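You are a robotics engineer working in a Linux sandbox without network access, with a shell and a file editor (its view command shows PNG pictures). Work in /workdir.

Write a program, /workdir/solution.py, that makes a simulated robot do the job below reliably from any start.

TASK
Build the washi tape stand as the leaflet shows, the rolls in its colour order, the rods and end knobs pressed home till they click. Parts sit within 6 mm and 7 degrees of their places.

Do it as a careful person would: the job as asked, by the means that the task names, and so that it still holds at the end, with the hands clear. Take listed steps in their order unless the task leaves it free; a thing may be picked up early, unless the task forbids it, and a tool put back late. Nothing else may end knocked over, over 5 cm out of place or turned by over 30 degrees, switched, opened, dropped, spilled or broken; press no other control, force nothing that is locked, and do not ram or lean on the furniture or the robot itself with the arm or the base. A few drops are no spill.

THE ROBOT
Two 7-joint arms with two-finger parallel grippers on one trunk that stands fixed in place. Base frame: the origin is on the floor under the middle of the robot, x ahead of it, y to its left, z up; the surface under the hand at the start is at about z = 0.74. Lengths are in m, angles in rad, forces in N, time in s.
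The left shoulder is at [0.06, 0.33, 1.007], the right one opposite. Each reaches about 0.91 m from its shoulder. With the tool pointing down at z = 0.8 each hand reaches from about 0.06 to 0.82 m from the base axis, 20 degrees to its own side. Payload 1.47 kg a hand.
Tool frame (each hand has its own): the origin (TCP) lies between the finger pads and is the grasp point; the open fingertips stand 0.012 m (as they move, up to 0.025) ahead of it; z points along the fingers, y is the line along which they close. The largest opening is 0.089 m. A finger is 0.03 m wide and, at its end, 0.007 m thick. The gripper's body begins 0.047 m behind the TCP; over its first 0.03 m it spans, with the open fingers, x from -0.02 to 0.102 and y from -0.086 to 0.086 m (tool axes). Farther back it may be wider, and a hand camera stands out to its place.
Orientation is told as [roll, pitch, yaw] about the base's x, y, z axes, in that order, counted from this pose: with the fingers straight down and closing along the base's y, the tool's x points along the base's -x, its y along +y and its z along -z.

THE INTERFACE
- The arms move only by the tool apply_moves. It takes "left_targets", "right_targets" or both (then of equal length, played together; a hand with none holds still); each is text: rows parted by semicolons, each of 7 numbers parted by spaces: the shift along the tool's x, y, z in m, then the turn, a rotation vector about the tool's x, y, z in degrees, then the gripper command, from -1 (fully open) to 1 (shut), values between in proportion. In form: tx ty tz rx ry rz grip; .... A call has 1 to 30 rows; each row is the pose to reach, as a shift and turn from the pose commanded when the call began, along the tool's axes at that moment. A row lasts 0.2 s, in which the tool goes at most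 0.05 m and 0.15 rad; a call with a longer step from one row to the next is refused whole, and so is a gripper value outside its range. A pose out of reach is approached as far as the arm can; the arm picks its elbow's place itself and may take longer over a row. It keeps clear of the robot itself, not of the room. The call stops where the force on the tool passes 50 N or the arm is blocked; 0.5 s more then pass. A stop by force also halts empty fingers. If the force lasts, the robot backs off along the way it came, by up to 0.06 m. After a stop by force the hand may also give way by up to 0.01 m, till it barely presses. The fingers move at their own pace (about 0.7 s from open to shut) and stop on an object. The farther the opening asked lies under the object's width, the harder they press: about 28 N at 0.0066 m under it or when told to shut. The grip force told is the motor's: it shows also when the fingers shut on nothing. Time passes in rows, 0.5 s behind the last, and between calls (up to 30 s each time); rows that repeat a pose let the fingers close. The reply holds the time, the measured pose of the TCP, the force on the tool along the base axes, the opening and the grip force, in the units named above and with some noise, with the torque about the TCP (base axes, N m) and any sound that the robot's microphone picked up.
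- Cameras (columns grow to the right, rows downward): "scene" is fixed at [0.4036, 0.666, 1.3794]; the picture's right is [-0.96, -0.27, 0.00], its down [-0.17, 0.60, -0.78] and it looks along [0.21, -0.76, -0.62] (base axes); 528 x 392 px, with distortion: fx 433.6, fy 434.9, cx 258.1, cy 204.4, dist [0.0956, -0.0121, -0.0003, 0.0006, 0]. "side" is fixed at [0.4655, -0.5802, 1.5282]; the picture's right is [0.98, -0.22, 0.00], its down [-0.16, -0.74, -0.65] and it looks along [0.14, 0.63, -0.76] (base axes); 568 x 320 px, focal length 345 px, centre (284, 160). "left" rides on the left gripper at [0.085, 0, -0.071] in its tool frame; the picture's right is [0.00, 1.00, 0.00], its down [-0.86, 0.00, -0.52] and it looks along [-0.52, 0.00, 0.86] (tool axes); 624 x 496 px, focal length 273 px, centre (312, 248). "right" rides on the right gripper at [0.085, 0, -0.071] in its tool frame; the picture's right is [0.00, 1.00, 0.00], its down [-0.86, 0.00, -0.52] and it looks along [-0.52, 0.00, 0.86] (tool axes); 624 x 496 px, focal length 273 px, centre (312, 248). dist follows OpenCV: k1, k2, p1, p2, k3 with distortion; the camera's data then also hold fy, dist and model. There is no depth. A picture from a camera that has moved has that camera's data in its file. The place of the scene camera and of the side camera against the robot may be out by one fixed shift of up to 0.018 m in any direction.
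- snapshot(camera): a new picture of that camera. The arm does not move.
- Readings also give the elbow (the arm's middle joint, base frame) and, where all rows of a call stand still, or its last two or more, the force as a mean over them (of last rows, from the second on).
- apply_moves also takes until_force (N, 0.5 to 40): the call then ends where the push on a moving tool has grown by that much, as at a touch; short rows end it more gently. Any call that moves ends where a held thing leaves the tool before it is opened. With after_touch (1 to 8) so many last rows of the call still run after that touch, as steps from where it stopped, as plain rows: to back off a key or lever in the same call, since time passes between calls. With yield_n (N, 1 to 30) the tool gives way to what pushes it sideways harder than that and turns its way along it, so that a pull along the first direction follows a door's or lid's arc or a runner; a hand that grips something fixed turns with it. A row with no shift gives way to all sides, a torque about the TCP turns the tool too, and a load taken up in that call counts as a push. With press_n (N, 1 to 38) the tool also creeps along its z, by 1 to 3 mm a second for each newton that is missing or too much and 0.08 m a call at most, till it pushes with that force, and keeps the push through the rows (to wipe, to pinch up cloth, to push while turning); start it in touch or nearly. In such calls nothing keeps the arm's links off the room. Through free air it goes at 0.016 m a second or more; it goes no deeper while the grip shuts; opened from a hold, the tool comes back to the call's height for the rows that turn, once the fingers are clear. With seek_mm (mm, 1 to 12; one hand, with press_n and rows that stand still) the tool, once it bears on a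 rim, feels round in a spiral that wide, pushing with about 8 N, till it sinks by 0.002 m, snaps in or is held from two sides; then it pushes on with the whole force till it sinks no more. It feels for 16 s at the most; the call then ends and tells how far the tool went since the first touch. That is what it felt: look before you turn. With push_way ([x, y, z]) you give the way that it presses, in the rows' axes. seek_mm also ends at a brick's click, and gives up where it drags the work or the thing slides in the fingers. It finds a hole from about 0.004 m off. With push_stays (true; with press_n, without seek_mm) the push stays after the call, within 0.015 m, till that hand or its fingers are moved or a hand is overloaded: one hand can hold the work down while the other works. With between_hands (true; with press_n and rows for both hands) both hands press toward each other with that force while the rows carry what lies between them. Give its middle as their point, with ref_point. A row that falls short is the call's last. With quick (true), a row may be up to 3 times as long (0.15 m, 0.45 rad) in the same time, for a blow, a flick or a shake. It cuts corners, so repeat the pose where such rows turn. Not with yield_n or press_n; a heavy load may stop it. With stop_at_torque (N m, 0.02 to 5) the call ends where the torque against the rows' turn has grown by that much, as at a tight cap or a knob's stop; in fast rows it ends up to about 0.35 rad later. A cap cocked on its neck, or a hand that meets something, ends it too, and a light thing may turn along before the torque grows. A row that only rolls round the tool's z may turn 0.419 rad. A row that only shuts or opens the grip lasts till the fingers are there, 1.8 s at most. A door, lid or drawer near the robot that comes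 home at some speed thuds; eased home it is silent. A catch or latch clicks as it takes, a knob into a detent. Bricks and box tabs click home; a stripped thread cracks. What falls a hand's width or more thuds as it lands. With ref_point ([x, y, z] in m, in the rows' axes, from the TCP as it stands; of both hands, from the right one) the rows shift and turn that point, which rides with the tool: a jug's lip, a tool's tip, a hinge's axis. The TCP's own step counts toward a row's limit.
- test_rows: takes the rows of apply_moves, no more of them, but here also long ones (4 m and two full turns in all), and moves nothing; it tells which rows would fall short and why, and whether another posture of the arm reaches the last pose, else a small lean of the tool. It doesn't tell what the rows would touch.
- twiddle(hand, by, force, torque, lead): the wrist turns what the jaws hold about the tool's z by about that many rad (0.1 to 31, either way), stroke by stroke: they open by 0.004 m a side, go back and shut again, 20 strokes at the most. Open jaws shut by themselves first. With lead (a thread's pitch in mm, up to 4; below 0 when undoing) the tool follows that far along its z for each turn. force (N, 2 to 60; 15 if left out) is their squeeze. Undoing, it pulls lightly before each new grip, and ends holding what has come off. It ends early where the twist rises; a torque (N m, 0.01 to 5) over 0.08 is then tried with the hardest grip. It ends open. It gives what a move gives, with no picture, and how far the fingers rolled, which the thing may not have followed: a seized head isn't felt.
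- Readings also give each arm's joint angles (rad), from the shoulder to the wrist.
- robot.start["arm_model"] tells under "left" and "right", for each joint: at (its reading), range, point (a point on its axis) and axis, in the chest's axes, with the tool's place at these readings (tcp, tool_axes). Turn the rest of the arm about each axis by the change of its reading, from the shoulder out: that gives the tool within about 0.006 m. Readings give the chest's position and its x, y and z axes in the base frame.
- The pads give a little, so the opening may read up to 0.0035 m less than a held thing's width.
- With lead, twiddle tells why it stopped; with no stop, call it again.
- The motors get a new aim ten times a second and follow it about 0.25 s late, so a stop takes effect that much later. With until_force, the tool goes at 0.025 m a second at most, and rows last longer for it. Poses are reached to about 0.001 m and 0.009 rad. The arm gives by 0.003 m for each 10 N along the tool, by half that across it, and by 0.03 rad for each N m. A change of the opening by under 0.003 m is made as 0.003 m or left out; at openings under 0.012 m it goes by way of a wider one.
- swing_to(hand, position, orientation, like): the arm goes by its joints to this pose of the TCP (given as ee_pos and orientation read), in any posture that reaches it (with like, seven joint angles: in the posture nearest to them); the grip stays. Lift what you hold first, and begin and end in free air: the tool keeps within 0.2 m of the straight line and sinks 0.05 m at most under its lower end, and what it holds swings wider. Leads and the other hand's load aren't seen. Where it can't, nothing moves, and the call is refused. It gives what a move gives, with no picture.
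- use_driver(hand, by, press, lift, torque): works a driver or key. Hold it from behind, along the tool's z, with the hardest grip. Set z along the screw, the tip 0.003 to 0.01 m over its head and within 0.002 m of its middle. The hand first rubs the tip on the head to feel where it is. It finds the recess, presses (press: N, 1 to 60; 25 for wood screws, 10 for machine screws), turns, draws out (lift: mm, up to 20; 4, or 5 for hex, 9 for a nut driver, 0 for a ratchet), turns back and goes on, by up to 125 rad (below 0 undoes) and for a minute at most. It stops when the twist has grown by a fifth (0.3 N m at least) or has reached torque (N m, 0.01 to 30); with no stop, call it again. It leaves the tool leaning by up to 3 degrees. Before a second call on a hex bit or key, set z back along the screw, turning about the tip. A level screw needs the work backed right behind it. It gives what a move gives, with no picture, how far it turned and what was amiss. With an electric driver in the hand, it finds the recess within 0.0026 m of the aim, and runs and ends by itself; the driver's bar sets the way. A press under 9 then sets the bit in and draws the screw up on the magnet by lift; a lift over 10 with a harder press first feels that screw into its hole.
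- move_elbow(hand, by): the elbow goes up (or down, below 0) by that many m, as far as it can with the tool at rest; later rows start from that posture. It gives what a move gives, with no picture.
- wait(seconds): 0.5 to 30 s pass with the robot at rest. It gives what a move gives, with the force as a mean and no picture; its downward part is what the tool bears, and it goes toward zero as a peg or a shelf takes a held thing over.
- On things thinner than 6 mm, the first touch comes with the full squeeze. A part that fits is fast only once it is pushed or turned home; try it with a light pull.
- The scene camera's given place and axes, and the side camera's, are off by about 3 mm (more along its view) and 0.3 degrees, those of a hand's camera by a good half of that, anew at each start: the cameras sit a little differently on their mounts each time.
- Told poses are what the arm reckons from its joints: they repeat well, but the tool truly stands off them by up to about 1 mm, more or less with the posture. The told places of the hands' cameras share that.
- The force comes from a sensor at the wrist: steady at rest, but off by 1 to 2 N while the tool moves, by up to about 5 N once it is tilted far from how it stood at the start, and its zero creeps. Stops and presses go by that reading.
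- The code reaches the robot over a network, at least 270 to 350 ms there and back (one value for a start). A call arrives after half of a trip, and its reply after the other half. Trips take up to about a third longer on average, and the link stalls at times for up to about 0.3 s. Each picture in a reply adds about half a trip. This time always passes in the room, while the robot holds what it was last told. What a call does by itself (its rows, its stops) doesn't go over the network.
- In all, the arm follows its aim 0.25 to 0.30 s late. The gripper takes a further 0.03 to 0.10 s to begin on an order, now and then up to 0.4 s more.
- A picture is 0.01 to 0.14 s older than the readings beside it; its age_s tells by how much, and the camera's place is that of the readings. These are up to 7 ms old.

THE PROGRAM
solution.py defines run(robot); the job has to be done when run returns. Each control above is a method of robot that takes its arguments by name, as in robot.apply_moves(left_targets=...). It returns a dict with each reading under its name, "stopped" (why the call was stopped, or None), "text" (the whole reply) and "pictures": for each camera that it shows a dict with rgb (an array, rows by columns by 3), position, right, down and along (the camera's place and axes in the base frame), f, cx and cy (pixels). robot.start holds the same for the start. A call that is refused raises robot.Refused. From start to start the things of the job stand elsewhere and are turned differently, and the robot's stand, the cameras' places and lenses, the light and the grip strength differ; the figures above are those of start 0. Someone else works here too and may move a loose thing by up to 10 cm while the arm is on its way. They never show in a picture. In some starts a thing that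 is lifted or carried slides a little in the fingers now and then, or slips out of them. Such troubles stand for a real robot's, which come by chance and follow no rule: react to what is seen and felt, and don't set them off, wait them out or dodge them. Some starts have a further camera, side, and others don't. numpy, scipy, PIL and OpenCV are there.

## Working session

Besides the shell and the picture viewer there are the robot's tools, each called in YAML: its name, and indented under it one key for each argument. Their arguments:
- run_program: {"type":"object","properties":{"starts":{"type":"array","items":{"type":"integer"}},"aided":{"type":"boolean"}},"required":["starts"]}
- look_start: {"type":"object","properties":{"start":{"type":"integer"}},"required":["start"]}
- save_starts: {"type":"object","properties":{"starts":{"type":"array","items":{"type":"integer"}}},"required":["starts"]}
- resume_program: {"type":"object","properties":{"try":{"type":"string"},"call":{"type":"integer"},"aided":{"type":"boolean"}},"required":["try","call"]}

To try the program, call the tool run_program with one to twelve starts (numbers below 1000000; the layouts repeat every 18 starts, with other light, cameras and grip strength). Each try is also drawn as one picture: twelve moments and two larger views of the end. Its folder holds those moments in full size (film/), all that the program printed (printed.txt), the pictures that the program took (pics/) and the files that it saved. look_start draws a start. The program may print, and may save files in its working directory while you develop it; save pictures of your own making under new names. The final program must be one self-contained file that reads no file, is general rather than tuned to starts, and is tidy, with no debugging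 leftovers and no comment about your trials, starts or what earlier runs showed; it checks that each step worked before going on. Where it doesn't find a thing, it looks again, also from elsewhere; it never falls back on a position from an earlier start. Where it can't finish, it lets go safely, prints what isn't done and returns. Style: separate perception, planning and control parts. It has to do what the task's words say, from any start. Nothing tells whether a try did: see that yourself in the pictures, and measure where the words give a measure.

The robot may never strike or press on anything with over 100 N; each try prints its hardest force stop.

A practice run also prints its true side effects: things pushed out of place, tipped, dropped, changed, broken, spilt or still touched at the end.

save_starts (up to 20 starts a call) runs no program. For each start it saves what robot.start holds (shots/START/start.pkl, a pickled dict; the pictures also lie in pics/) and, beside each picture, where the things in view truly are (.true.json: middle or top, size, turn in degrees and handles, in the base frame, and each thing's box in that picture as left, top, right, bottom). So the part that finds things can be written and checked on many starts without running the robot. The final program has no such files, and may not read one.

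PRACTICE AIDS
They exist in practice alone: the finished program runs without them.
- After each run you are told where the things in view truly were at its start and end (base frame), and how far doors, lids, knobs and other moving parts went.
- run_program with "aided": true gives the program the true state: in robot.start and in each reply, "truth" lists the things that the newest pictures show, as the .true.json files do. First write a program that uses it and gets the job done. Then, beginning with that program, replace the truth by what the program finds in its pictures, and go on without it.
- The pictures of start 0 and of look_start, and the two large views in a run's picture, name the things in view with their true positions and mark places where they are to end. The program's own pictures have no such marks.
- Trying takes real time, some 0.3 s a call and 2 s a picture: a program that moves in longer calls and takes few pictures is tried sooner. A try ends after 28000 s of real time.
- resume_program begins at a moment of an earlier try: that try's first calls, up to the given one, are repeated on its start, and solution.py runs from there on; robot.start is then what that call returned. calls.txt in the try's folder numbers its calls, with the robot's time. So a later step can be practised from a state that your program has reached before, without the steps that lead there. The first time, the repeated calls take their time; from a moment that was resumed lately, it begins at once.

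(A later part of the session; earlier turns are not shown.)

```bash
cd /workdir; cat src/g_scene.py; cat devtail.py
```

```text
# ======================================================================================
# Perception: the cameras and what is known of the scene
# ======================================================================================

TRUSTED = 0.42
FIXTURES = ("leaflet", "base", "holder")
LOOSE_PARTS = ("upright", *LONG_ORDER, *SHORT_ORDER, *RODS, *KNOBS)


def straightened(picture):
    """The picture without lens distortion."""
    if picture.get("dist") is None:
        return picture
    f, cx, cy = picture["f"], picture["cx"] - 0.5, picture["cy"] - 0.5
    lens, ideal = (np.array([[f, 0, cx], [0, fy, cy], [0, 0, 1.0]]) for fy in (picture.get("fy", f), f))
    return {**picture, "rgb": cv2.undistort(np.asarray(picture["rgb"]), lens, np.array(picture["dist"]), None, ideal)}


@dataclass
class Shot:
    """A picture with the state of the hands when it was taken."""
    hand: str
    picture: dict
    tool: np.ndarray
    screens: list


class Camera:
    """How a camera sits on its hand, and how it tints colours."""

    def __init__(self, picture, tool):
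        told = pose(picture["position"], axes_from(np.array(picture["along"]), picture["right"]))
        self.mount, self.cast = inverse(tool) @ told, None

    def calibrate(self, shots):
        """Finds the true mount from where the wide open fingers show."""
        views = [View(straightened(shot.picture), self.mount) for shot in shots]
        fit = fit_pose(Thing("fingers", finger_outline(), pose()), views, looseness(2.5, 0.2),
                       reaches=(14, 10, 7, 4, 2.5, 1.5, 1, 1), pivot=self.mount[:3, 3])
        if fit.support > 0.6:
            self.mount = inverse(fit.pose) @ self.mount


def slack_of(thing):
    """How loosely to look for a thing that was seen before: one that rests flat will do so still."""
    return FLAT if np.abs(thing.pose[2, :3]).max() > np.cos(0.2 * DEG) else LEANING


def slips(load):
    """Ways in which a held part may sit otherwise than thought, the likeliest first.

    Between flat fingers it can only shift along them and turn about the line in which they close.
    """
    for along, across, turn in sorted(product((0, -8, 8), (0, -8, 8), (0, -18, 18)), key=np.count_nonzero):
        yield pose((across * MM, 0, (12 + along) * MM), rot(turn * DEG * EY)) @ pose((0, 0, -0.012)) @ load.pose
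    if load.shape not in (ROLL, KNOB):
        for along, turn in product((-16, 16, -28, 28, -40, 40, 0), (0, -18, 18, -36, 36)):
            yield pose(axes=rot(turn * DEG * EY)) @ load.pose @ pose(along * MM * EZ)


def measure_load(load, tool, view):
    """The held part with its pose in the tool frame as the hand's own camera sees it, or None."""
    view.screens = [screen for screen in view.screens if screen.name != load.name]
    doubtful = right_way_round(load.at(tool @ load.pose), [view], []) < -0.5
    guesses = [load, turned_round(load)] if doubtful else [load]
    shape, best, most = HELD_ROLL if load.shape is ROLL else load.shape, load.at(tool @ load.pose), 0.0
    for poses in zip(*map(slips, guesses)):
        for T in poses:
            fit = fit_pose(Thing(load.name, shape, tool @ T), [view], looseness((4, 0.5, 4), (0.7, 8, 0.7)), tool[:3, :3],
                           reaches=(14, 10, 7, 4, 2.5, 1.5, 1, 1), pivot=apply(tool, (0, 0, 0.012)))
            merit = fit.support * (fit.count > 60) * (1 + 0.25 * min(right_way_round(load.at(fit.pose), [view], []), 0))
            if merit > most:
                best, most = load.at(fit.pose), merit
        if most > 0.62:
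            break
    view.screens.append(best)
    return load.at(inverse(tool) @ best.pose) if most > 0.35 else None


def is_end_on(load, camera):
    """Whether the camera looks so nearly along a held rod that it cannot tell which way the rod points."""
    eye = apply(inverse(load.pose), camera.mount[:3, 3])
    return load.name in RODS and angle_between(eye - ROD_LENGTH[load.name] * MM * EZ, EZ) < 15 * DEG


class Scene:
    """Where everything is: fixtures, loose parts, and the parts that are already on the stand."""

    def __init__(self, cameras):
        self.cameras, self.things, self.lost = cameras, {}, {}
        self.mounted = {"base": pose()}

    def __getitem__(self, name):
        return self.things[name]

    def put(self, thing):
        self.things[thing.name] = thing

    def lose(self, name, place=None):
        """Forgets where a part is, all but the place where it was last."""
        self.lost[name] = self[name].centre if place is None else place
        self.things.pop(name, None)
        self.mounted.pop(name, None)

    def copy(self):
        scene = Scene(self.cameras)
        scene.things, scene.mounted = dict(self.things), dict(self.mounted)
        return scene

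    def apart_from(self, *names):
        return [thing for name, thing in self.things.items() if name not in (*names, "board")]

    def view(self, shot):
        camera = self.cameras[shot.hand]
        view = View(straightened(shot.picture), shot.tool @ camera.mount, shot.screens)
        if camera.cast is not None:
            classify(view, self["board"], camera.cast)
        return view

    def take_in_fixtures(self, shots):
        """Finds the board, the leaflet, the base and the holder; tells whether all were found."""
        views = [self.view(shot) for shot in shots]
        board, support = find_board(views)
        if support < 0.3:
            return False
        self.put(board)
        for hand, camera in self.cameras.items():
            camera.cast = colour_cast([view for view, shot in zip(views, shots) if shot.hand == hand], board)
        views = [self.view(shot) for shot in shots]
        return all(self.find(name, views, 0.3) for name in FIXTURES)

    def in_sight(self, thing, views):
        skin, others = apply(thing.pose, thing.shape.skin), self.apart_from(thing.name)
        return max(view.sees(skin, thing, others).mean() for view in views) > 0.22

    def guesses(self, name, views):
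        """Batches of poses to try for a thing: near its last place, as far off as it may have been moved, or anywhere."""
        board, known, fallen = self["board"], self.apart_from(name), name in self.lost
        table = square(board.centre + 0.02 * EX, BOARD_HALF + (0.07, 0.14)) if name in LOOSE_PARTS else square(board.centre, BOARD_HALF)
        if name == "leaflet":
            yield leaflet_guesses(board)
        elif name in self.things:
            last = self[name]
            ways = [last, turned_round(last)] if fallen or name in RODS else [last]
            for reach in (0.03, 0.12):
                area = overlap(table, square(last.centre, last.shape.radius + reach))
                yield [(way.pose, slack_of(last)) for way in ways] + part_guesses(name, views, area, known, board, fallen)
        else:
            yield part_guesses(name, views, table, known, board, fallen)

    def find(self, name, views, least=TRUSTED):
        """Looks for a thing in the views; tells whether it is there."""
        best, known = (None, 0.0), self.apart_from(name)
        for guesses in self.guesses(name, views):
            best = best_guess(name, guesses, views, known, best)
            if best[1] > least + 0.1:
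                break
        if name in self.lost and best[1] > 0:
            best = best_guess(name, tilted_guesses(best[0]), views, known, best)
        if best[1] > least:
            self.put(best[0])
        return best[1] > least

    def review(self, views, near=None, spare=()):
        """Brings the places of loose parts up to date where the views show them well."""
        for name in LOOSE_PARTS:
            thing = self.things.get(name)
            if name in (*self.mounted, *spare) or thing is None or (near is not None and norm(thing.centre - near) > 0.2):
                continue
            merit = 0.0
            if self.in_sight(thing, views):
                thing, merit = best_guess(name, [(thing.pose, slack_of(thing))], views, self.apart_from(name))
            if merit > TRUSTED + 0.1:
                self.put(thing)
            else:
                self.find(name, views, TRUSTED + 0.15)

    def mount(self, seat):
        """Takes a part to be in its seat. A roll pushes those before it along the rod."""
        place = self.mounted[seat.host] @ seat.place
        for count, colour in enumerate(reversed(rolls_before(seat.part)), 1):
            self.mounted[colour] = place @ pose((0, 0, -count * ROLL_WIDTH * MM))
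        self.mounted[seat.part] = place
        self.place_stand(self["base"].pose)

    def place_stand(self, base):
        for name, place in self.mounted.items():
            self.put(Thing(name, KINDS[name].shape, base @ place))

    def merged(self, names, frame):
        """The named things as one, in the frame of one of them."""
        back = inverse(self[frame].pose)
        return Thing(frame, joined([self[name].at(back @ self[name].pose) for name in names]), self[frame].pose)

    def measure_stand(self, *views, guesses=()):
        """Fits the stand as built so far to the views, from where it was and from other guesses; tells whether it shows."""
        firm = [name for name in self.mounted if KINDS[name].shape is not ROLL]
        stand = self.merged(firm, "base")
        fits = [fit_pose(stand.at(T), views, looseness((5, 5, 1), (0.05, 0.05, 3)), others=self.apart_from(*firm),
                         reaches=(12, 8, 6, 4, 2.5, 2)) for T in (stand.pose, *guesses)]
        fit = max(fits, key=lambda fit: fit.support)
        if fit.support > 0.3:
            self.place_stand(pose(np.append(fit.pose[:2, 3], BOARD_Z), axes_from(EZ, fit.pose[:3, 0])))
        return fit.support > 0.3

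    def find_stand(self, views):
        """Looks for the stand in views from above, in case it was moved."""
        kind, last = KINDS["base"], self["base"].pose
        found = candidates(kind, kind.stance, views, square(last[:3, 3], 0.22), self.apart_from(*self.mounted), self["board"])
        guesses = [T for T in found if T[:3, 1] @ last[:3, 1] > 0]
        return self.measure_stand(*sharpest(views, self["base"].centre), guesses=guesses)

    def measure_seat(self, seat, view):
        """The pose that the part is to have in its seat, from a close view of the seat's mouth; or None."""
        if not self.measure_stand(view):
            return None
        # Of a rod that is full little shows, but its last roll hangs on it with small play.
        rim = ROLLS_ON[seat.host][-1:] if seat.part in KNOBS else ()
        host = self.merged((seat.host, *rim), seat.host)
        mouth = apply(host.pose @ seat.place, (0, 0, seat.nose + seat.depth))
        fits = [fit_pose(host.at(shifted(host.pose, shift)), [view], looseness(2, 0.5), others=self.apart_from(seat.host, *rim),
                         reaches=(4, 4, 2.5, 1.5, 1, 1), pivot=mouth + shift)
                for shift in grid((0, -2, 2), [0], (0, -2, 2, -4)) * MM]
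        fit = max(fits, key=lambda fit: fit.support - 15 * gap(fit.pose, host.pose)[0])
        return shifted(fit.pose @ seat.place, len(rim) * (BORE - ROD_RADIUS) * MM * EZ) if fit.support > 0.3 else None

    def shows_mounted(self, seat, view):
        """Whether the view shows the part in its seat, if perhaps not yet home."""
        self.measure_stand(view)
        part, others = self[seat.part], self.apart_from(seat.part)
        if part.shape is ROLL:
            return colour_share(part, part.name, [view], others)[0] > 0.5
        outs = (0, 0.5, 1) if seat.snaps else (0,)
        fits = [fit_pose(part.at(part.pose @ pose(out * seat.depth * EZ)), [view], looseness(2, 2), others=others,
                         reaches=(10, 7, 4, 2.5, 1.5, 1)) for out in outs]
        return any(fit.support > 0.55 and fit.count > 40 for fit in fits)




# ---- DEV ----
import pickle as _pk, time as _tm, traceback as _tb, base64 as _b64, zlib as _zl
np.set_printoptions(precision=4, suppress=True, linewidth=200)
_LOG = []; _SHOTS = []; _JOB = [None]; _N = [0]; _STATES = {}
def _log(*a): _LOG.append(' '.join(str(x) for x in a))
def _f(v, k=1000, n=1): return '[' + ' '.join(('%.' + str(n) + 'f') % (x * k) for x in np.ravel(v)) + ']'
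def _dump(job):
    h = job.hands
    return dict(things={n: t.pose for n, t in job.scene.things.items()}, mounted=dict(job.scene.mounted), lost=dict(job.scene.lost), cams={k: (c.mount, c.cast) for k, c in job.scene.cameras.items()},
                grips=dict(h.grips), widths=dict(h.widths), loads={k: l and (l.name, l.pose) for k, l in h.loads.items()}, held=job.skills.held_level, left=len(job.steps),
                aims=dict(h.aims), reading={k: v for k, v in h.reading.items() if k not in ('pictures', 'text', 'truth')})
_call = Hands.call
def _wcall(self, control, aims, **kw):
    before = self.reading
    if before["time"] > CAP: raise RuntimeError("dev time cap")
    try:
        return _call(self, control, aims, **kw)
    except Setback as e:
        if control == 'swing_to' and 'refused' in str(e):
            h = kw['hand']; st = inverse(self.aims[h]) @ aims[h]
            try: why = self.robot.test_rows(**{h + '_targets': ' '.join('%.5f' % v for v in (*st[:3, 3], *rotvec(st[:3, :3]) / DEG, self.grips[h]))})['text']
            except Exception as e2: why = repr(e2)
            _log('   REFUSED', h, 'from', _f(self.state(h).posture, 1, 3), 'to', _f(kw['like'], 1, 3), _f(kw['position']), 'other', _f(self.state(other(h)).posture, 1, 3), why[:300])
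        raise
    finally:
        r = self.reading
        if r is not before:
            _N[0] += 1
            hs = [kw['hand']] if 'hand' in kw else [h for h in HANDS if h + '_targets' in kw]
            if hs or r.get('heard'):
                _log('   %d %.0fs' % (_N[0], r['time']), control[:5], *['%s%s e%s o%.1f F%s' % (h[0].upper(), _f(r[h + '_ee_pos']), _f(self.place(h) - self.aims[h][:3, 3]), r[h + '_opening'] * 1000, _f(r[h + '_ft_force'], 1)) for h in hs],
                     ('q' + _f(r[hs[0] + '_joint angles'], 1, 2) + ' dq%.2f' % np.abs(np.array(r[hs[0] + '_joint angles']) - kw['like']).max()) if control == 'swing_to' else '', (r['stopped'] or '').replace('the force on the tool changed by as much as was asked', 'TOUCH')[:110].split(';')[0], r.get('heard') or '')
Hands.call = _wcall
_shot = Hands.shot; _TR = {}
def _wshot(self, hand):
    _TR.clear(); s = _shot(self, hand); _N[0] += 1
    _SHOTS.append(dict(hand=hand, call=_N[0], tool=s.tool, state=_dump(_JOB[0]), truth=_TR.get('t'), pic={**s.picture, 'rgb': cv2.imencode('.png', np.asarray(s.picture['rgb']))[1].tobytes()}))
    _log('   shot', len(_SHOTS) - 1, hand); return s
Hands.shot = _wshot
def _wrap(cls, name, show=lambda a, r: '', enter=True):
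    fn = getattr(cls, name)
    def w(self, *a, **k):
        tag = [x.part if isinstance(x, Seat) else x for x in a if isinstance(x, (str, Seat, float))]
        if enter: _log(name, *tag)
        t = _tm.process_time(); r = fn(self, *a, **k); s = show((self, *a), r)
        if s: _log('  ->', name, *tag, s, 'cpu%.1f' % (_tm.process_time() - t))
        return r
    setattr(cls, name, w)
for _n in ('fetch', 'relay', 'search', 'sweep', 'leave', 'make_room', 'clear_round', 'regroup'): _wrap(Job, _n)
for _n in ('lay_down', 'hold', 'enter', 'release', 'push_home'): _wrap(Skills, _n)
_wrap(Skills, 'take', lambda a, r: '%s cost %.1f open %.0f' % (r, a[3].cost, a[3].note[2] * 1000))
_feed = Skills.feed
def _wfeed(self, way, travel, *a):
    p = self.hands.aims['right'][:3, 3].copy(); n = _N[0]; r = _feed(self, way, travel, *a); d = self.hands.aims['right'][:3, 3] - p
    _log('  -> feed gone %.1f of %.1f' % (r * 1000, travel * 1000), 'aside', _f(d - (d @ way) * way), 'calls', _N[0] - n); return r
Skills.feed = _wfeed
_wrap(Scene, 'shows_mounted', lambda a, r: str(r), False)
_wrap(Planner, 'route', lambda a, r: 'none' if r is None else (len(r) > 2) * ('%d pieces' % len(r)), False)
_fit = fit_pose; _FITS = []
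def fit_pose(thing, views, slack, *a, **k):
    r = _fit(thing, views, slack, *a, **k); _FITS.append((thing, r)); del _FITS[:-40]; return r
def _fits(n):
    return ' | '.join('%s d%s t%s s%.2f n%d' % (t.name, _f(apply(r.pose, t.shape.centre) - t.centre), _f(rotvec(r.pose[:3, :3] @ t.pose[:3, :3].T), 1 / DEG), r.support, r.count) for t, r in _FITS[-n:])
_wrap(Scene, 'measure_stand', lambda a, r: _fits(1), False)
_wrap(Scene, 'measure_seat', lambda a, r: _fits(1), False)
_ml = measure_load
def measure_load(load, tool, view):
    _FITS.clear(); r = _ml(load, tool, view)
    _log('  -> load', load.name, 'tries', len(_FITS), 'best %.2f' % max(f.support for _, f in _FITS), None if r is None else 'd%s t%s' % (_f(r.centre - load.centre), _f(rotvec(r.pose[:3, :3] @ load.pose[:3, :3].T), 1 / DEG))); return r
_find = Scene.find; _loc = best_guess; _M = [0]
def best_guess(*a, **k):
    r = _loc(*a, **k); _M.append(r[1]); return r
def _wfind(self, name, views, *a):
    old = self.things.get(name); _M.clear(); r = _find(self, name, views, *a)
    if not a or r: _log('  -> find', name, r, _f(_M, 1, 2), (_f(self[name].centre) + ('' if old is None else ' moved' + _f(self[name].centre - old.centre))) if r else '')
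    return r
Scene.find = _wfind
_mount = Job.mount
def _wmount(self, seat):
    _log('== MOUNT', seat.part, 'after call', _N[0]); _STATES[_N[0]] = _dump(self)
    try: return _mount(self, seat)
    except Exception as e: _log('!! ', repr(e)); raise
Job.mount = _wmount
_build = Job.build
def _wbuild(self):
    try: return _build(self)
    except Exception as e:
        if not isinstance(e, (GiveUp, Setback)): _log(_tb.format_exc()); print(_tb.format_exc()[-500:])
        raise
Job.build = _wbuild
_init = Job.__init__
def _winit(self, robot):
    if RESUME:
        st = _pk.loads(_zl.decompress(_b64.b64decode(RESUME)))
        robot.start.setdefault('arm_model', st['start']['arm_model']); robot.start['pictures'] = st['start']['pictures']
        start = robot.start
        class R:
            Refused = robot.Refused
            def __getattr__(s, n): return getattr(robot, n)
        r = R(); r.start = {**start, **st['start']}; _init(self, r); self.hands.reading = robot.wait(seconds=0.5); _N[0] = st['call'] + 1
        for n, T in st['things'].items(): self.scene.put(Thing(n, KINDS[n].shape, T))
        self.scene.mounted = st['mounted']; self.scene.lost = st.get('lost', {})
        for k, c in self.scene.cameras.items(): c.mount, c.cast = st['cams'][k]
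        self.hands.grips, self.hands.widths, self.hands.aims = st['grips'], st['widths'], st['aims']
        self.hands.loads = {k: l and Thing(l[0], KINDS[l[0]].shape, l[1]) for k, l in st['loads'].items()}
        self.skills.held_level = st['held']; self.steps = self.steps[-st['left']:][:STEPS]; self.survey = lambda: None
        _STATES['start'] = st['start']
    else:
        _init(self, robot); self.steps = self.steps[:STEPS]
        _STATES['start'] = {**{k: v for k, v in robot.start.items() if k not in ('truth', 'text')}, 'pictures': {h: {k: v for k, v in robot.start['pictures'][h].items() if k != 'rgb'} for h in HANDS}}
    _JOB[0] = self
    class _R:
        Refused = robot.Refused
        def __getattr__(s, n): return getattr(robot, n)
        def snapshot(s, **k):
            r = robot.snapshot(**k); _TR['t'] = r.get('truth'); return r
    self.hands.robot = _R()
Job.__init__ = _winit
_run = run
def run(robot):
    try: _run(robot)
    except Exception: _log(_tb.format_exc()); print(_tb.format_exc()[-600:])
    finally:
        open('log.txt', 'w').write('\n'.join(_LOG) + '\n'); _pk.dump(dict(shots=_SHOTS, states=_STATES), open('log.pkl', 'wb'))
        print('calls', _N[0], 'shots', len(_SHOTS), 'time', _JOB[0].hands.reading['time'], 'cpu %.0f' % _tm.process_time())
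```

```bash
cd /workdir; sed -n 1,290p src/h_plan.py
```

```text
# ======================================================================================
# Planning: grasps and seats
# ======================================================================================

@dataclass
class Grasp:
    """The tool's pose in a part's frame, and the part's width there."""
    tool: np.ndarray
    width: float
    cost: float


def corner_grasp(corner, side, z, x, width, cost):
    """The grasp in which the fingertips' corner on the given side (-1 or 1; 0: their middle) lies at a point (mm)."""
    axes = axes_from(z, x)
    reach = fingertip_z(width * MM) * axes[:, 2] + side * 15 * MM * axes[:, 0]
    return Grasp(pose(np.array(corner) * MM - reach, axes), width * MM, cost)


def disc_grasps(foot, radius):
    """From above at 45 degrees: turned over, the hand then looks along the part's axis and stays above the base."""
    return [corner_grasp((0, 0, foot + lift), -1, (1, 0, -1), EZ, 2 * radius, cost) for lift, cost in ((1.8, 0), (4.5, 1))]


def rod_grasps(leans, stations, camera=1):
    """Across the rod; the hand leans toward the pin, and the camera is on the side of the pin unless told otherwise."""
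    return [corner_grasp((-10, 0, station + 12 * np.sign(lean)), camera * np.sign(lean),
                         (-np.cos(lean * DEG), 0, -np.sin(lean * DEG)), camera * EZ, 2 * ROD_RADIUS,
                         abs(lean) / 100 + rank / 6) for lean in leans for rank, station in enumerate(stations)]


def end_grasps(length):
    """A short rod by its two ends, for which the hand may lean far away from what is beside it."""
    ways = ((9, 0, 0), (6.5, 9, 0), (4, 12, 0), (5, 6, -13), (5, 6, 13))
    return [corner_grasp((-depth, side * aside, (length + PIN - TENON) / 2), 0, -EX, camera * rot(skew * DEG * EX) @ EY,
                         TENON + length + PIN, 0.5 + (aside + abs(skew)) / 15)
            for depth, aside, skew in ways for side in ((-1, 1) if aside else (0,)) for camera in (-1, 1)]


def upright_grasps(ways):
    """Across the width, from the face with the holes. Each way is (lean, side of the camera, highest place, cost)."""
    return [corner_grasp((0, 6, station), camera * np.sign(lean), (0, np.cos(lean * DEG), -np.sin(lean * DEG)),
                         camera * EZ, UPRIGHT_WIDTH, cost + abs(station - 85) / 80)
            for lean, camera, highest, cost in ways for station in range(65, highest + 1, 20)]


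def all_round(stations):
    return [grasp for camera in (-1, 1) for grasp in rod_grasps((0, -20, 20, -40, 40), stations, camera)]


def turning_grasps(foot, radius):
    """A disc by its rim, with the hand leaning so far that it has room both with the disc flat and with it on edge."""
    return [corner_grasp((0, 0, foot + lift), -1, (np.sin(lean * DEG), 0, -np.cos(lean * DEG)), EZ, 2 * radius, cost)
            for lean, lift, cost in ((55, 2.5, 1), (63, 2.5, 1.5), (55, 6, 2))]


def from_behind(name, grasps):
    """The same grasps from the part's other face."""
    turn = turned_round(Thing(name, KINDS[name].shape, pose())).pose
    return [replace(grasp, tool=turn @ grasp.tool) for grasp in grasps]


def edge_grasps():
    """The upright across its thickness, from either edge."""
    return [corner_grasp((10 * side, 0, station), -1, (-side, 0, -1), -EZ, 16, 1) for side in (-1, 1) for station in (85, 110)]


# The grasps in which parts can be set into the stand with the seat in sight, and further ones that serve to move them about.
GRASPS = {ROLL: disc_grasps(-ROLL_WIDTH / 2, ROLL_RADIUS), KNOB: disc_grasps(0, KNOB_RADIUS),
          UPRIGHT: upright_grasps(((45, -1, 125, 0), (30, -1, 105, 0.3), (15, -1, 85, 0.8), (0, 1, 65, 1.5), (12, 1, 125, 1.7))),
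          RODS["long rod"]: rod_grasps((0, 15, 28), (50, 66, 36)), RODS["short rod"]: rod_grasps((0, 15, 28), (26, 31))}
SPARE_GRASPS = {ROLL: [corner_grasp((0, 0, 2 - ROLL_WIDTH / 2), 0, -EZ, EX, 2 * ROLL_RADIUS, 0),
                       *turning_grasps(-ROLL_WIDTH / 2, ROLL_RADIUS)],
                KNOB: [corner_grasp((0, 0, 2), 0, -EZ, EX, 2 * KNOB_RADIUS, 0), *turning_grasps(0, KNOB_RADIUS)],
                UPRIGHT: upright_grasps([(lean, camera, 125, 2) for lean in (15, 0, -30) for camera in (-1, 1)]),
                RODS["long rod"]: all_round((46, 26, 66)),
                RODS["short rod"]: all_round((24, 14, 34)) + end_grasps(ROD_LENGTH["short rod"])}
# A part that lies the wrong way up is turned over in two goes: it is taken in a righting grasp and set down on edge.
RIGHTING_GRASPS = {KNOB: from_behind(KNOBS[0], turning_grasps(0, KNOB_RADIUS)),
                   UPRIGHT: from_behind("upright", GRASPS[UPRIGHT] + SPARE_GRASPS[UPRIGHT]) + edge_grasps()}
ON_EDGE = {KNOB: KINDS[KNOBS[0]].upsets[0].rest, UPRIGHT: pose()}
FINGERTIPS = corner_grasp((0, 0, 0), -1, (1, 0, -1), EZ, 0, 0)


def equal_poses(thing):
    """The poses that a part may be said to have without moving, as it is round, each with a cost."""
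    if thing.shape is UPRIGHT:
        return [(thing.pose, 0.0)]
    faces = [thing.pose, turned_round(thing).pose] if thing.shape is ROLL else [thing.pose]
    if abs(thing.pose[2, 2]) < 0.7:
        up = EZ if thing.name in RODS else -EZ
        return [(pose(T[:3, 3], axes_from(T[:3, 2], up)) @ spin(angle * DEG), abs(angle) / 40)
                for T in faces for angle in range(-60, 61, 15)]
    return [(max(faces, key=lambda T: T[2, 2]) @ spin(angle), 0.0) for angle in np.arange(24) * 15 * DEG]


def most_like(thing, T):
    """Of the poses that the part may be said to have, the one nearest to T."""
    if thing.shape is UPRIGHT:
        return thing.pose
    axis = thing.pose[:3, 2] * (np.sign(thing.pose[:3, 2] @ T[:3, 2]) if thing.shape is ROLL else 1)
    return pose(thing.pose[:3, 3], axes_from(axis, T[:3, 0]))


@dataclass
class Seat:
    """Where a part goes: its pose in the frame of the part that takes it. It goes in along its own -z.

    It meets its host `depth` short of home, and has a sure hold once it is in by `hold`.
    `level` is the height at which the upright has to be held meanwhile.
    """
    part: str
    host: str
    place: np.ndarray
    depth: float
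    hold: float
    level: float = None
    snaps: bool = False

    @property
    def nose(self):
        """Where along its z the part's leading end is."""
        return KINDS[self.part].shape.corners[:, 2].min()


def seats():
    """The leaflet's steps in their order."""
    steps = [Seat("upright", "base", pose((0, SLOT_PLACE * MM, (BASE_HEIGHT - SLOT_DEPTH) * MM)), SLOT_DEPTH * MM, 20 * MM)]
    for rod, height in HOLE_HEIGHT.items():
        steps.append(Seat(rod, "upright", pose((0, -8 * MM, height * MM), axes_from(-EY, EZ)), TENON * MM, 5 * MM, height * MM, True))
    for rod, colours in ROLLS_ON.items():
        for colour in colours:
            depth = ROLL_WIDTH + (1.5 if colour == colours[-1] else 9)
            place = pose((0, 0, (ROD_LENGTH[rod] - depth + ROLL_WIDTH / 2) * MM)) @ spin(np.pi)
            steps.append(Seat(colour, rod, place, depth * MM, 13 * MM))
    for knob, rod in zip(KNOBS, ("short rod", "long rod")):
        place = pose((0, 0, ROD_LENGTH[rod] * MM)) @ spin(np.pi)
        steps.append(Seat(knob, rod, place, PIN * MM, 3 * MM, HOLE_HEIGHT[rod] * MM, True))
    return steps


# ======================================================================================
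# Planning: room to move
# ======================================================================================

FAR = 40 * MM
# The robot itself keeps its arms farther from each other than their size calls for.
LINK_RADIUS, OTHER_LINK_RADIUS, SHOULDER_RADIUS, OTHER_SHOULDER_RADIUS = 0.058, 0.1, 0.085, 0.128


@dataclass
class ArmState:
    posture: np.ndarray
    opening: float
    load: Thing = None


@lru_cache(maxsize=None)
def hull_points(shape):
    """Points all over a shape, closer together on its small solids."""
    points = []
    for solid in shape.solids:
        spacing = np.clip(solid.radius / 4.5, 5 * MM, 16 * MM)
        spread = [solid.corners]
        for triangle in solid.corners[ConvexHull(solid.corners).simplices]:
            n = int(np.ceil(norm(triangle - np.roll(triangle, 1, 0)).max() / spacing))
            spread.append(np.array([(i, j, n - i - j) for i in range(n + 1) for j in range(n + 1 - i)]) @ triangle / n)
        spread = np.vstack(spread)
        keep = np.unique(np.round(spread / spacing), axis=0, return_index=True)[1]
        points += [spread[keep]] + [solid.corners] * (not solid.smooth)
    return np.vstack(points)


def tool_points(opening, load=None):
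    points = hull_points(hand_shape(opening))
    return points if load is None else np.vstack([points, apply(load.pose, hull_points(load.shape))])


def link_balls(points, axes):
    """Centres of balls that cover an arm from the middle of the upper arm to the wrist."""
    balls = [points[:, 1] + share * (points[:, 2] - points[:, 1]) for share in (0.65, 0.82, 1.0)]
    balls += [points[:, 3] + side * axes[:, 3] for side in (-0.02, 0.02)]
    forearm = axes[:, 4] * np.sign((axes[:, 4] * (points[:, 3] - points[:, 4])).sum(1, keepdims=True))
    balls += [points[:, 4] + back * forearm for back in np.arange(1, 7) * 0.05]
    balls += [points[:, 5] + side * axes[:, 5] for side in (-0.025, 0.025)]
    return np.stack(balls, 1)


def is_natural(q):
    """Which postures have the elbow up, before the shoulder and not folded tight, and the wrist not bent over backward."""
    return (q[:, 1] > -0.9) & (q[:, 1] < 1.4) & (np.abs(q[:, 2]) < 1.2) & (q[:, 3] < 2.8) & (q[:, 5] > 0.15)


class Space:
    """What an arm has to keep clear of. It may come as near as it likes to the things named as harmless."""

    def __init__(self, things, balls, harmless=()):
        self.balls, self.solids = balls, []
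        for thing in things:
            for solid in thing.shape.solids:
                corners = apply(thing.pose, solid.corners)
                self.solids.append((inverse(thing.pose), solid, corners.min(0), corners.max(0),
                                    thing.shape.margin, thing.name in harmless))

    def clearance(self, points, radius=0.0):
        """The least distance, up to FAR, for each set of points (n x m x 3)."""
        least, reach = np.full(len(points), FAR), FAR + radius
        lowest, highest = points.min(1) - reach, points.max(1) + reach
        for back, solid, low, high, margin, harmless in self.solids:
            sets = np.flatnonzero((highest > low).all(1) & (lowest < high).all(1))
            beyond = np.maximum(np.maximum(low - points[sets], points[sets] - high), 0)
            row, column = np.nonzero(beyond.max(2, initial=0) < reach)
            distance = solid.distance(apply(back, points[sets[row], column]))
            distance = np.where(distance > 0, np.maximum(distance, norm(beyond[row, column])), distance)
            distance -= radius + margin
            np.minimum.at(least, sets[row], np.where(harmless & (distance > 0.5 * MM), FAR, distance))
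        for centre, size in self.balls:
            sets = np.flatnonzero((highest + size > centre).all(1) & (lowest - size < centre).all(1))
            least[sets] = np.minimum(least[sets], norm(points[sets] - centre).min(1, initial=1) - size - radius)
        return least

    def tool_clearance(self, poses, points):
        poses = np.reshape(poses, (-1, 4, 4))
        return np.concatenate([self.clearance(points @ part[:, :3, :3].transpose(0, 2, 1) + part[:, None, :3, 3])
                               for part in np.array_split(poses, len(poses) // 200 + 1)])


@dataclass
class Option:
    """Poses that the tool is to pass in straight lines; the arm swings to the first."""
    cost: float
    poses: list
    note: object = None
    posture: np.ndarray = None


class Planner:
    def __init__(self, start, scene):
        self.arms, self.scene = {hand: Arm(start, hand) for hand in HANDS}, scene
        self.random, self.refused = np.random.default_rng(0), {hand: [] for hand in HANDS}

    def forget_refusals(self):
        for postures in self.refused.values():
            postures.clear()

    def space(self, hand, partner, ignore=(), harmless=()):
        """The room as one arm finds it while the other arm is in the given state."""
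        tool, points, axes = self.arms[other(hand)].forward(partner.posture)
        things = [thing for name, thing in self.scene.things.items() if name not in ignore]
        things.append(Thing("hand", hand_shape(partner.opening), tool[0]))
        if partner.load is not None:
            things.append(partner.load.at(tool[0] @ partner.load.pose))
        things += [Thing("table", TABLE, pose((0, 0, TABLE_Z))), Thing("clutter", CLUTTER, self.scene["board"].pose)]
        balls = [(centre, OTHER_LINK_RADIUS) for centre in link_balls(points, axes)[0]]
        for side, size in ((hand, SHOULDER_RADIUS), (other(hand), OTHER_SHOULDER_RADIUS)):
            balls += [(self.arms[side].points[0] - down * EZ, size) for down in (0.02, 0.1, 0.18)]
        return Space(things, balls, (*harmless, "clutter"))

    def is_allowed(self, hand, postures, leeway):
        """Which postures differ by more than the leeway from all those to which the robot would not swing."""
        return (np.abs(postures[:, None] - np.reshape(self.refused[hand], (-1, 7))).max(2) > leeway).all(1)

    def link_clearance(self, hand, postures, space):
        return space.clearance(link_balls(*self.arms[hand].forward(postures)[1:]), LINK_RADIUS)

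    def choose(self, hand, options, space, points, now, least=2.0 * MM):
        """The cheapest option that is clear and within easy reach, with the posture to begin it in; or None."""
        if not options:
            return None
        poses = np.array([option.poses for option in options])
        clear = space.tool_clearance(poses, points).reshape(len(options), -1).min(1)
        costs = np.array([option.cost for option in options]) + 12 * MM / (np.maximum(clear - least, 0) + abs(least))
        near = norm(poses[:, :, :3, 3] - 0.247 * poses[:, :, :3, 2] - self.arms[hand].points[0]).max(1) < 0.72
        order = [index for index in np.argsort(costs) if clear[index] > least and near[index]]
        best = None
        for first in range(0, len(order), 30):
            batch = np.array(order[first:first + 30])
            if best is not None and costs[batch[0]] + 0.5 > best.cost:
                break
            postures, efforts = self.postures(hand, poses[batch], space, now)
            k = (costs[batch] + efforts).argmin()
            if costs[batch[k]] + efforts[k] < (np.inf if best is None else best.cost):
                best = replace(options[batch[k]], cost=costs[batch[k]] + efforts[k], posture=postures[k])
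        return best

    def postures(self, hand, paths, space, now, tries=14):
        """For each path of poses, the easiest posture to begin it in and its effort (infinite where there is none)."""
        arm, paths = self.arms[hand], np.repeat(paths, tries, 0)
        seeds = self.random.uniform((-0.6, -0.7, -0.7, 1.0, -1.8, 0.2, -3), (0.6, 0.7, 0.7, 2.6, 1.8, 1.8, 3), (len(paths), 7))
        reach = paths[:, 0, :3, 3] - arm.points[0]
```

```bash
cd /workdir; sed -n 290,545p src/h_plan.py
```

```text
        reach = paths[:, 0, :3, 3] - arm.points[0]
        seeds[:, 0] += np.arctan2(reach[:, 1], reach[:, 0])
        seeds[::tries] = now
        first, good = arm.solve(paths[:, 0], seeds)
        effort = 0.04 * np.abs(first - now).sum(1) + 0.25 * np.abs(first[:, 2]) + 0.08 * np.abs(first[:, 4])
        strain, q = np.zeros(len(paths)), first
        for step in range(paths.shape[1]):
            before, (q, reached) = q, arm.solve(paths[:, step], q, rounds=12)
            agility, room, clear = arm.agility(q), arm.room(q), self.link_clearance(hand, q, space)
            good &= reached & (np.abs(q - before).max(1) < 0.9) & (agility > 0.035) & (room > 0.15) & (clear > 12 * MM)
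            good &= is_natural(q) & self.is_allowed(hand, q, 0.35)
            strain = np.maximum(strain, 0.08 / np.maximum(agility, 0.01) + 2 * np.maximum(0.5 - room, 0) + 1 - clear / FAR)
        effort = np.where(good, effort + strain, np.inf).reshape(-1, tries)
        return first.reshape(-1, tries, 7)[np.arange(len(effort)), effort.argmin(1)], effort.min(1)

    def route(self, hand, start, goal, space, points):
        """Postures to swing through, the goal last, so that all keeps clear; or None."""
        arm = self.arms[hand]

        def measure(postures):
            tools = arm.forward(postures)[0]
            return tools[:, :3, 3], np.minimum(space.tool_clearance(tools, points), self.link_clearance(hand, postures, space))

        ends, at_ends = measure(np.array([start, goal]))

        def is_clear(postures):
            places, clear = measure(postures)
            wanted = np.minimum((at_ends - 2 * MM + 0.1 * norm(places[:, None] - ends)).min(1), 28 * MM)
            return (clear >= wanted) & (self.is_allowed(hand, postures, 0.2) | (np.abs(postures - start).max(1) < 0.1))

        def is_open(a, b):
            return is_clear(np.linspace(a, b, int(np.abs(a - b) @ (35, 35, 25, 25, 15, 15, 7)) + 3)).all()

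        if is_open(start, goal):
            return self.swings(hand, start, goal)
        for spread in (0.15, 0.4, 0.7):
            vias = self.detours(hand, start, goal, spread)
            nodes = np.vstack([start, goal, vias[is_clear(vias)]])
            lengths, checked = norm((nodes[:, None] - nodes) * (2, 2, 1.5, 1.5, 1, 1, 0.5)) + 0.4, set()
            for _ in range(120):
                previous, path = dijkstra(lengths, indices=0, return_predecessors=True)[1], [1]
                if previous[1] < 0:
                    break
                while path[0] != 0:
                    path.insert(0, previous[path[0]])
                for a, b in zip(path, path[1:]):
                    if (a, b) not in checked and not is_open(nodes[a], nodes[b]):
                        lengths[a, b] = lengths[b, a] = 0
                        break
                    checked.add((a, b))
                else:
                    return [q for a, b in zip(path, path[1:]) for q in self.swings(hand, nodes[a], nodes[b])]
        return None

    def detours(self, hand, start, goal, spread, count=50):
        """Postures above and beside the direct way."""
        arm = self.arms[hand]
        shares = np.concatenate([np.repeat([0, 1], 6), self.random.random(count)])[:, None]
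        seeds = start + shares * (goal - start)
        seeds[12:] += spread * self.random.normal(size=(count, 7))
        targets = arm.forward(seeds)[0]
        targets[:, :3, 3] += self.random.uniform((-0.06, -0.04, 0.02), (0.02, 0.04, 0.1 + 0.2 * spread), (len(seeds), 3))
        postures, reached = arm.solve(targets, seeds, margin=0.2)
        return postures[reached & is_natural(postures) & (arm.agility(postures) > 0.03)]

    def swings(self, hand, a, b):
        """The way from posture a to b in pieces along which the tool stays near a straight line."""
        places = self.arms[hand].forward(np.linspace(a, b, 15))[0][:, :3, 3]
        bulge = norm(places - np.linspace(places[0], places[-1], 15)).max()
        sag = min(places[0, 2], places[-1, 2]) - places[:, 2].min()
        if bulge < 0.1 and sag < 0.025 and np.abs(a - b)[:6].max() < 1.5 and abs(a[6] - b[6]) < 2.6:
            return [b]
        return self.swings(hand, a, (a + b) / 2) + self.swings(hand, (a + b) / 2, b)


# ======================================================================================
# Planning: manoeuvres
# ======================================================================================

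STANDOFF, RELEASE, HOLD_OPENING = 0.07, 0.012, 0.07
SUPPORTS = ("board", "table", "holder")
# How much wider than a part the fingers come in, and how near they may come to other things.
ROOMY, NARROW, BRUSHING = (14 * MM, 2 * MM), (6 * MM, 2 * MM), (5 * MM, -2 * MM)


def backed(tool, distance):
    return shifted(tool, -distance * tool[:3, 2])


def pick_path(tool):
    return [backed(tool, back) for back in (STANDOFF, 0.045, 0.025, 0.01, 0)] + [shifted(tool, up * EZ) for up in (0.02, 0.06)]


def seat_path(seat, goal, load):
    """From the pose that shows both the part and its seat, to the seat, and away again."""
    tool, out = goal @ inverse(load), goal[:3, 2]
    clear = shifted(tool, (seat.depth + 18 * MM) * out)
    lookout = shifted(clear, {"base": 0.012, "upright": 0.012}.get(seat.host, 0.036) * EZ)
    return [lookout, clear, shifted(tool, seat.depth * out), tool, backed(tool, 0.02), backed(tool, STANDOFF)]


def push_path(thing, turn):
    """From the pose that shows the part's outer end, to that end."""
    out = thing.pose[:3, 2]
    end = pose(apply(thing.pose, thing.shape.corners[:, 2].max() * EZ), axes_from(out, -EZ))
    tool = end @ spin(turn) @ FINGERTIPS.tool
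    return [shifted(tool, 0.03 * out + 0.025 * EZ), shifted(tool, 0.02 * out), tool]


def hold_pose(upright, level, tilt):
    """The left hand's grip across the upright from behind, at the height of a hole, with the camera below."""
    axes = axes_from((0, -np.cos(tilt), -np.sin(tilt)), -EZ)
    return upright @ pose((level - 2 * MM) * EZ - 11 * MM * axes[:, 2], axes)


class Manoeuvres:
    """Chooses how a hand is to look, pick, lay down, hold or seat. `states` gives each arm's present state."""

    def __init__(self, planner, states):
        self.planner, self.scene, self.states = planner, planner.scene, states

    def after(self, steps):
        """The manoeuvres of the scene as it will be once the steps are done."""
        planner = copy(self.planner)
        planner.scene = self.scene.copy()
        for seat in steps:
            planner.scene.mount(seat)
        return Manoeuvres(planner, self.states)

    def choose(self, hand, options, openings, partner=None, load=None, ignore=(), harmless=(), least=2.0 * MM):
        space = self.planner.space(hand, partner or self.states(other(hand)), ignore, harmless)
        points = np.vstack([tool_points(opening, load) for opening in openings])
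        return self.planner.choose(hand, options, space, points, self.states(hand).posture, least)

    def rest(self, hand):
        """Out of the other hand's way, high on its own side."""
        side, state = (1 if hand == "left" else -1), self.states(hand)
        options = [Option(y / 4, [pose((x, side * y, 1.08), axes_from(-EZ, heading(angle)))])
                   for x in (0.3, 0.36) for y in (0.56, 0.62) for angle in np.arange(8) * np.pi / 4]
        return self.choose(hand, options, [state.opening], load=state.load, least=25 * MM)

    def look(self, hand, point, bearing=0.0, distance=0.3):
        """The camera on a point, from above and looking about along the bearing."""
        mount, options = self.scene.cameras[hand].mount, []
        for slant, veer, roll, extra in product((22, 8, 36), (0, -30, 30, -60, 60), (0, 180, 90, -90), (0, 0.06)):
            along = np.sin(slant * DEG) * heading(bearing + veer * DEG) - np.cos(slant * DEG) * EZ
            axes = axes_from(along, heading(bearing + (veer + roll + 90) * DEG))
            camera = pose(point - (distance + extra) * along, axes)
            options.append(Option(abs(slant - 22) / 30 + abs(veer) / 60 + 8 * extra, [camera @ inverse(mount)]))
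        return self.choose(hand, options, [WIDEST], least=25 * MM)

    def inspect(self, seat):
        """The right hand's camera on a part in its seat, from before the stand and a little above."""
        mount, stand, options = self.scene.cameras["right"].mount, self.scene["base"].pose[:3, :3], []
        for dip, veer, distance in product((30, 45), (15, -15, 30, -30), (0.18, 0.22)):
            along = stand @ (np.cos(dip * DEG) * heading((90 + veer) * DEG) - np.sin(dip * DEG) * EZ)
            camera = pose(self.scene[seat.part].centre - distance * along, axes_from(along, np.cross(EZ, along)))
            options.append(Option(dip / 30 + abs(veer) / 30 + 10 * distance, [camera @ inverse(mount)]))
        return self.choose("right", options, [self.states("right").opening], least=10 * MM)

    def pick(self, hand, thing, grasps, partner=None, fits=(ROOMY, NARROW)):
        """A way to take the thing; its note is (the thing's pose as grasped, the grasp, the opening to come in with)."""
        over_base = BASE.solids[0].distance(apply(inverse(self.scene["base"].pose), thing.centre) * (1, 1, 0)) < 5 * MM
        supports = (*SUPPORTS, "base") if over_base else SUPPORTS
        for spare, least in fits:
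            plans = []
            for width in sorted({grasp.width for grasp in grasps}):
                options = [Option(cost + grasp.cost, pick_path(T @ grasp.tool), (T, grasp, width + spare))
                           for T, cost in equal_poses(thing) for grasp in grasps if grasp.width == width]
                plans.append(self.choose(hand, options, (width + spare, width), partner, None, [thing.name], supports, least))
            if any(plans):
                return min(filter(None, plans), key=lambda plan: plan.cost)
        return None

    def clearance(self, hand, poses, opening, name):
        """How near the open hand comes to anything but the named part."""
        return self.planner.space(hand, self.states(other(hand)), [name]).tool_clearance(poses, tool_points(opening)).min()

    def hold(self, level):
        """The left hand on the upright; the note is the hand's tilt."""
        upright = self.scene["upright"].pose
        options = [Option(abs(tilt - 45) / 30, [backed(hold_pose(upright, level, tilt * DEG), back) for back in (STANDOFF, 0.03, 0)],
                          tilt * DEG) for tilt in (45, 35, 55, 65)]
        return self.choose("left", options, (HOLD_OPENING, UPRIGHT_WIDTH * MM), self.parked("right"), ignore=["upright"],
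                           harmless=self.scene.mounted)

    def holding(self, level):
        """The state that the left arm will have while it holds the upright, or None."""
        plan = self.hold(level)
        return plan and ArmState(self.planner.arms["left"].solve(plan.poses[-1], plan.posture)[0][0], UPRIGHT_WIDTH * MM)

    def parked(self, hand):
        """A state in which the arm is in nobody's way."""
        return ArmState(np.array([1.2 if hand == "left" else -1.2, -0.3, 0, 1.5, 0, 1.2, 0]), WIDEST)

    def seat(self, seat, load, width, partner):
        """A way to set the held part into its seat; the note is its turn about its own axis."""
        place = self.scene[seat.host].pose @ seat.place
        turns = (0,) if seat.host == "base" else (0, -12, 12, -24, 24, -36, 36)
        options = [Option(abs(turn) / 40, seat_path(seat, place @ spin(turn * DEG), load), turn * DEG) for turn in turns]
        return self.choose("right", options, (width, width + RELEASE), partner, ignore=(seat.part, *rolls_before(seat.part)),
                           harmless=(*self.scene.mounted, "hand"))

    def seatable(self, seat, partner):
        """The grasps in which the part can be seated, with the cost of that added to their own."""
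        plans = [(grasp, self.seat(seat, inverse(grasp.tool), grasp.width, partner)) for grasp in GRASPS[KINDS[seat.part].shape]]
        return [replace(grasp, cost=grasp.cost + plan.cost) for grasp, plan in plans if plan is not None]

    def push(self, name):
        """A way to bring the shut fingertips to the outer end of a part on the stand; the note is their turn about it."""
        options = [Option(abs(turn) / 40, push_path(self.scene[name], turn * DEG), turn * DEG) for turn in (0, -15, 15, -30, 30)]
        return self.choose("right", options, [0.0], ignore=[name], harmless=(*self.scene.mounted, "hand"))

    def free_spots(self, name):
        """Places on the board with room all round, away from the stand's rods, those nearest the right arm first."""
        board, stand = self.scene["board"], inverse(self.scene["base"].pose)
        spots = apply(board.pose, grid(np.arange(-0.11, 0.111, 0.02), np.arange(-0.28, 0.281, 0.02), [0]))
        room = np.min([solid.distance(apply(inverse(thing.pose), spots + 10 * MM * EZ))
                       for thing in self.scene.apart_from(name) for solid in thing.shape.solids], 0)
        narrow, wide = np.sort(np.ptp(apply(KINDS[name].stance.rest, KINDS[name].shape.corners)[:, :2], axis=0)) / 2
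        room, local = np.minimum(room, wide + 0.05) - narrow, apply(stand, spots)
        costs = 0.02 / np.maximum(room, 1e-4) + 2 * norm(spots - (0.4, -0.15, BOARD_Z)) + 1.0 * (np.abs(local[:, 0]) < 0.09)
        chosen = []
        for index in np.argsort(costs):
            if room[index] > 8 * MM and all(norm(spots[index] - spot) > 0.035 for spot, _ in chosen):
                chosen.append((spots[index], costs[index]))
        return chosen[:16]

    def lay_down(self, hand, load, width, wanted):
        """A way to lay the held part down: as it is laid out if the hand is then above it, else on edge or on its back."""
        flat = load.at(KINDS[load.name].stance.rest)
        above = (flat.pose @ inverse(load.pose))[2, 2] < -0.3
        rests = [flat.pose] if above else [ON_EDGE.get(load.shape, flat.pose), turned_round(flat).pose]
        return next(filter(None, (self.lay(hand, load, width, rest, wanted) for rest in rests)), None)

    def lay(self, hand, load, width, rest, wanted):
        """A way to let the held part rest on a free spot, if possible one where it is as wanted; the note is its pose there."""
        hand_points = np.vstack([tool_points(width), tool_points(width + RELEASE)])
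        height = max(1 * MM, 1.2 * MM - apply(rest @ inverse(load.pose), hand_points)[:, 2].min())
        options, first = [], None
        for (spot, cost), angle in product(self.free_spots(load.name), np.arange(12) * 30 * DEG):
            T = pose(spot + height * EZ) @ spin(angle) @ rest
            options.append(Option(cost, pick_path(T @ inverse(load.pose))[::-1], T))
        for _ in range(14):
            plan = self.choose(hand, options, (width, width + RELEASE), None, load, [load.name], SUPPORTS)
            first = first or plan
            if plan is None or wanted(load.at(plan.note)):
                return plan or first
            laid = load.at(plan.note)
            options = [option for option in options if angle_between(option.note[:3, 2], laid.pose[:3, 2]) > 40 * DEG
                       or norm(load.at(option.note).centre - laid.centre) > 0.06]
        return first
```

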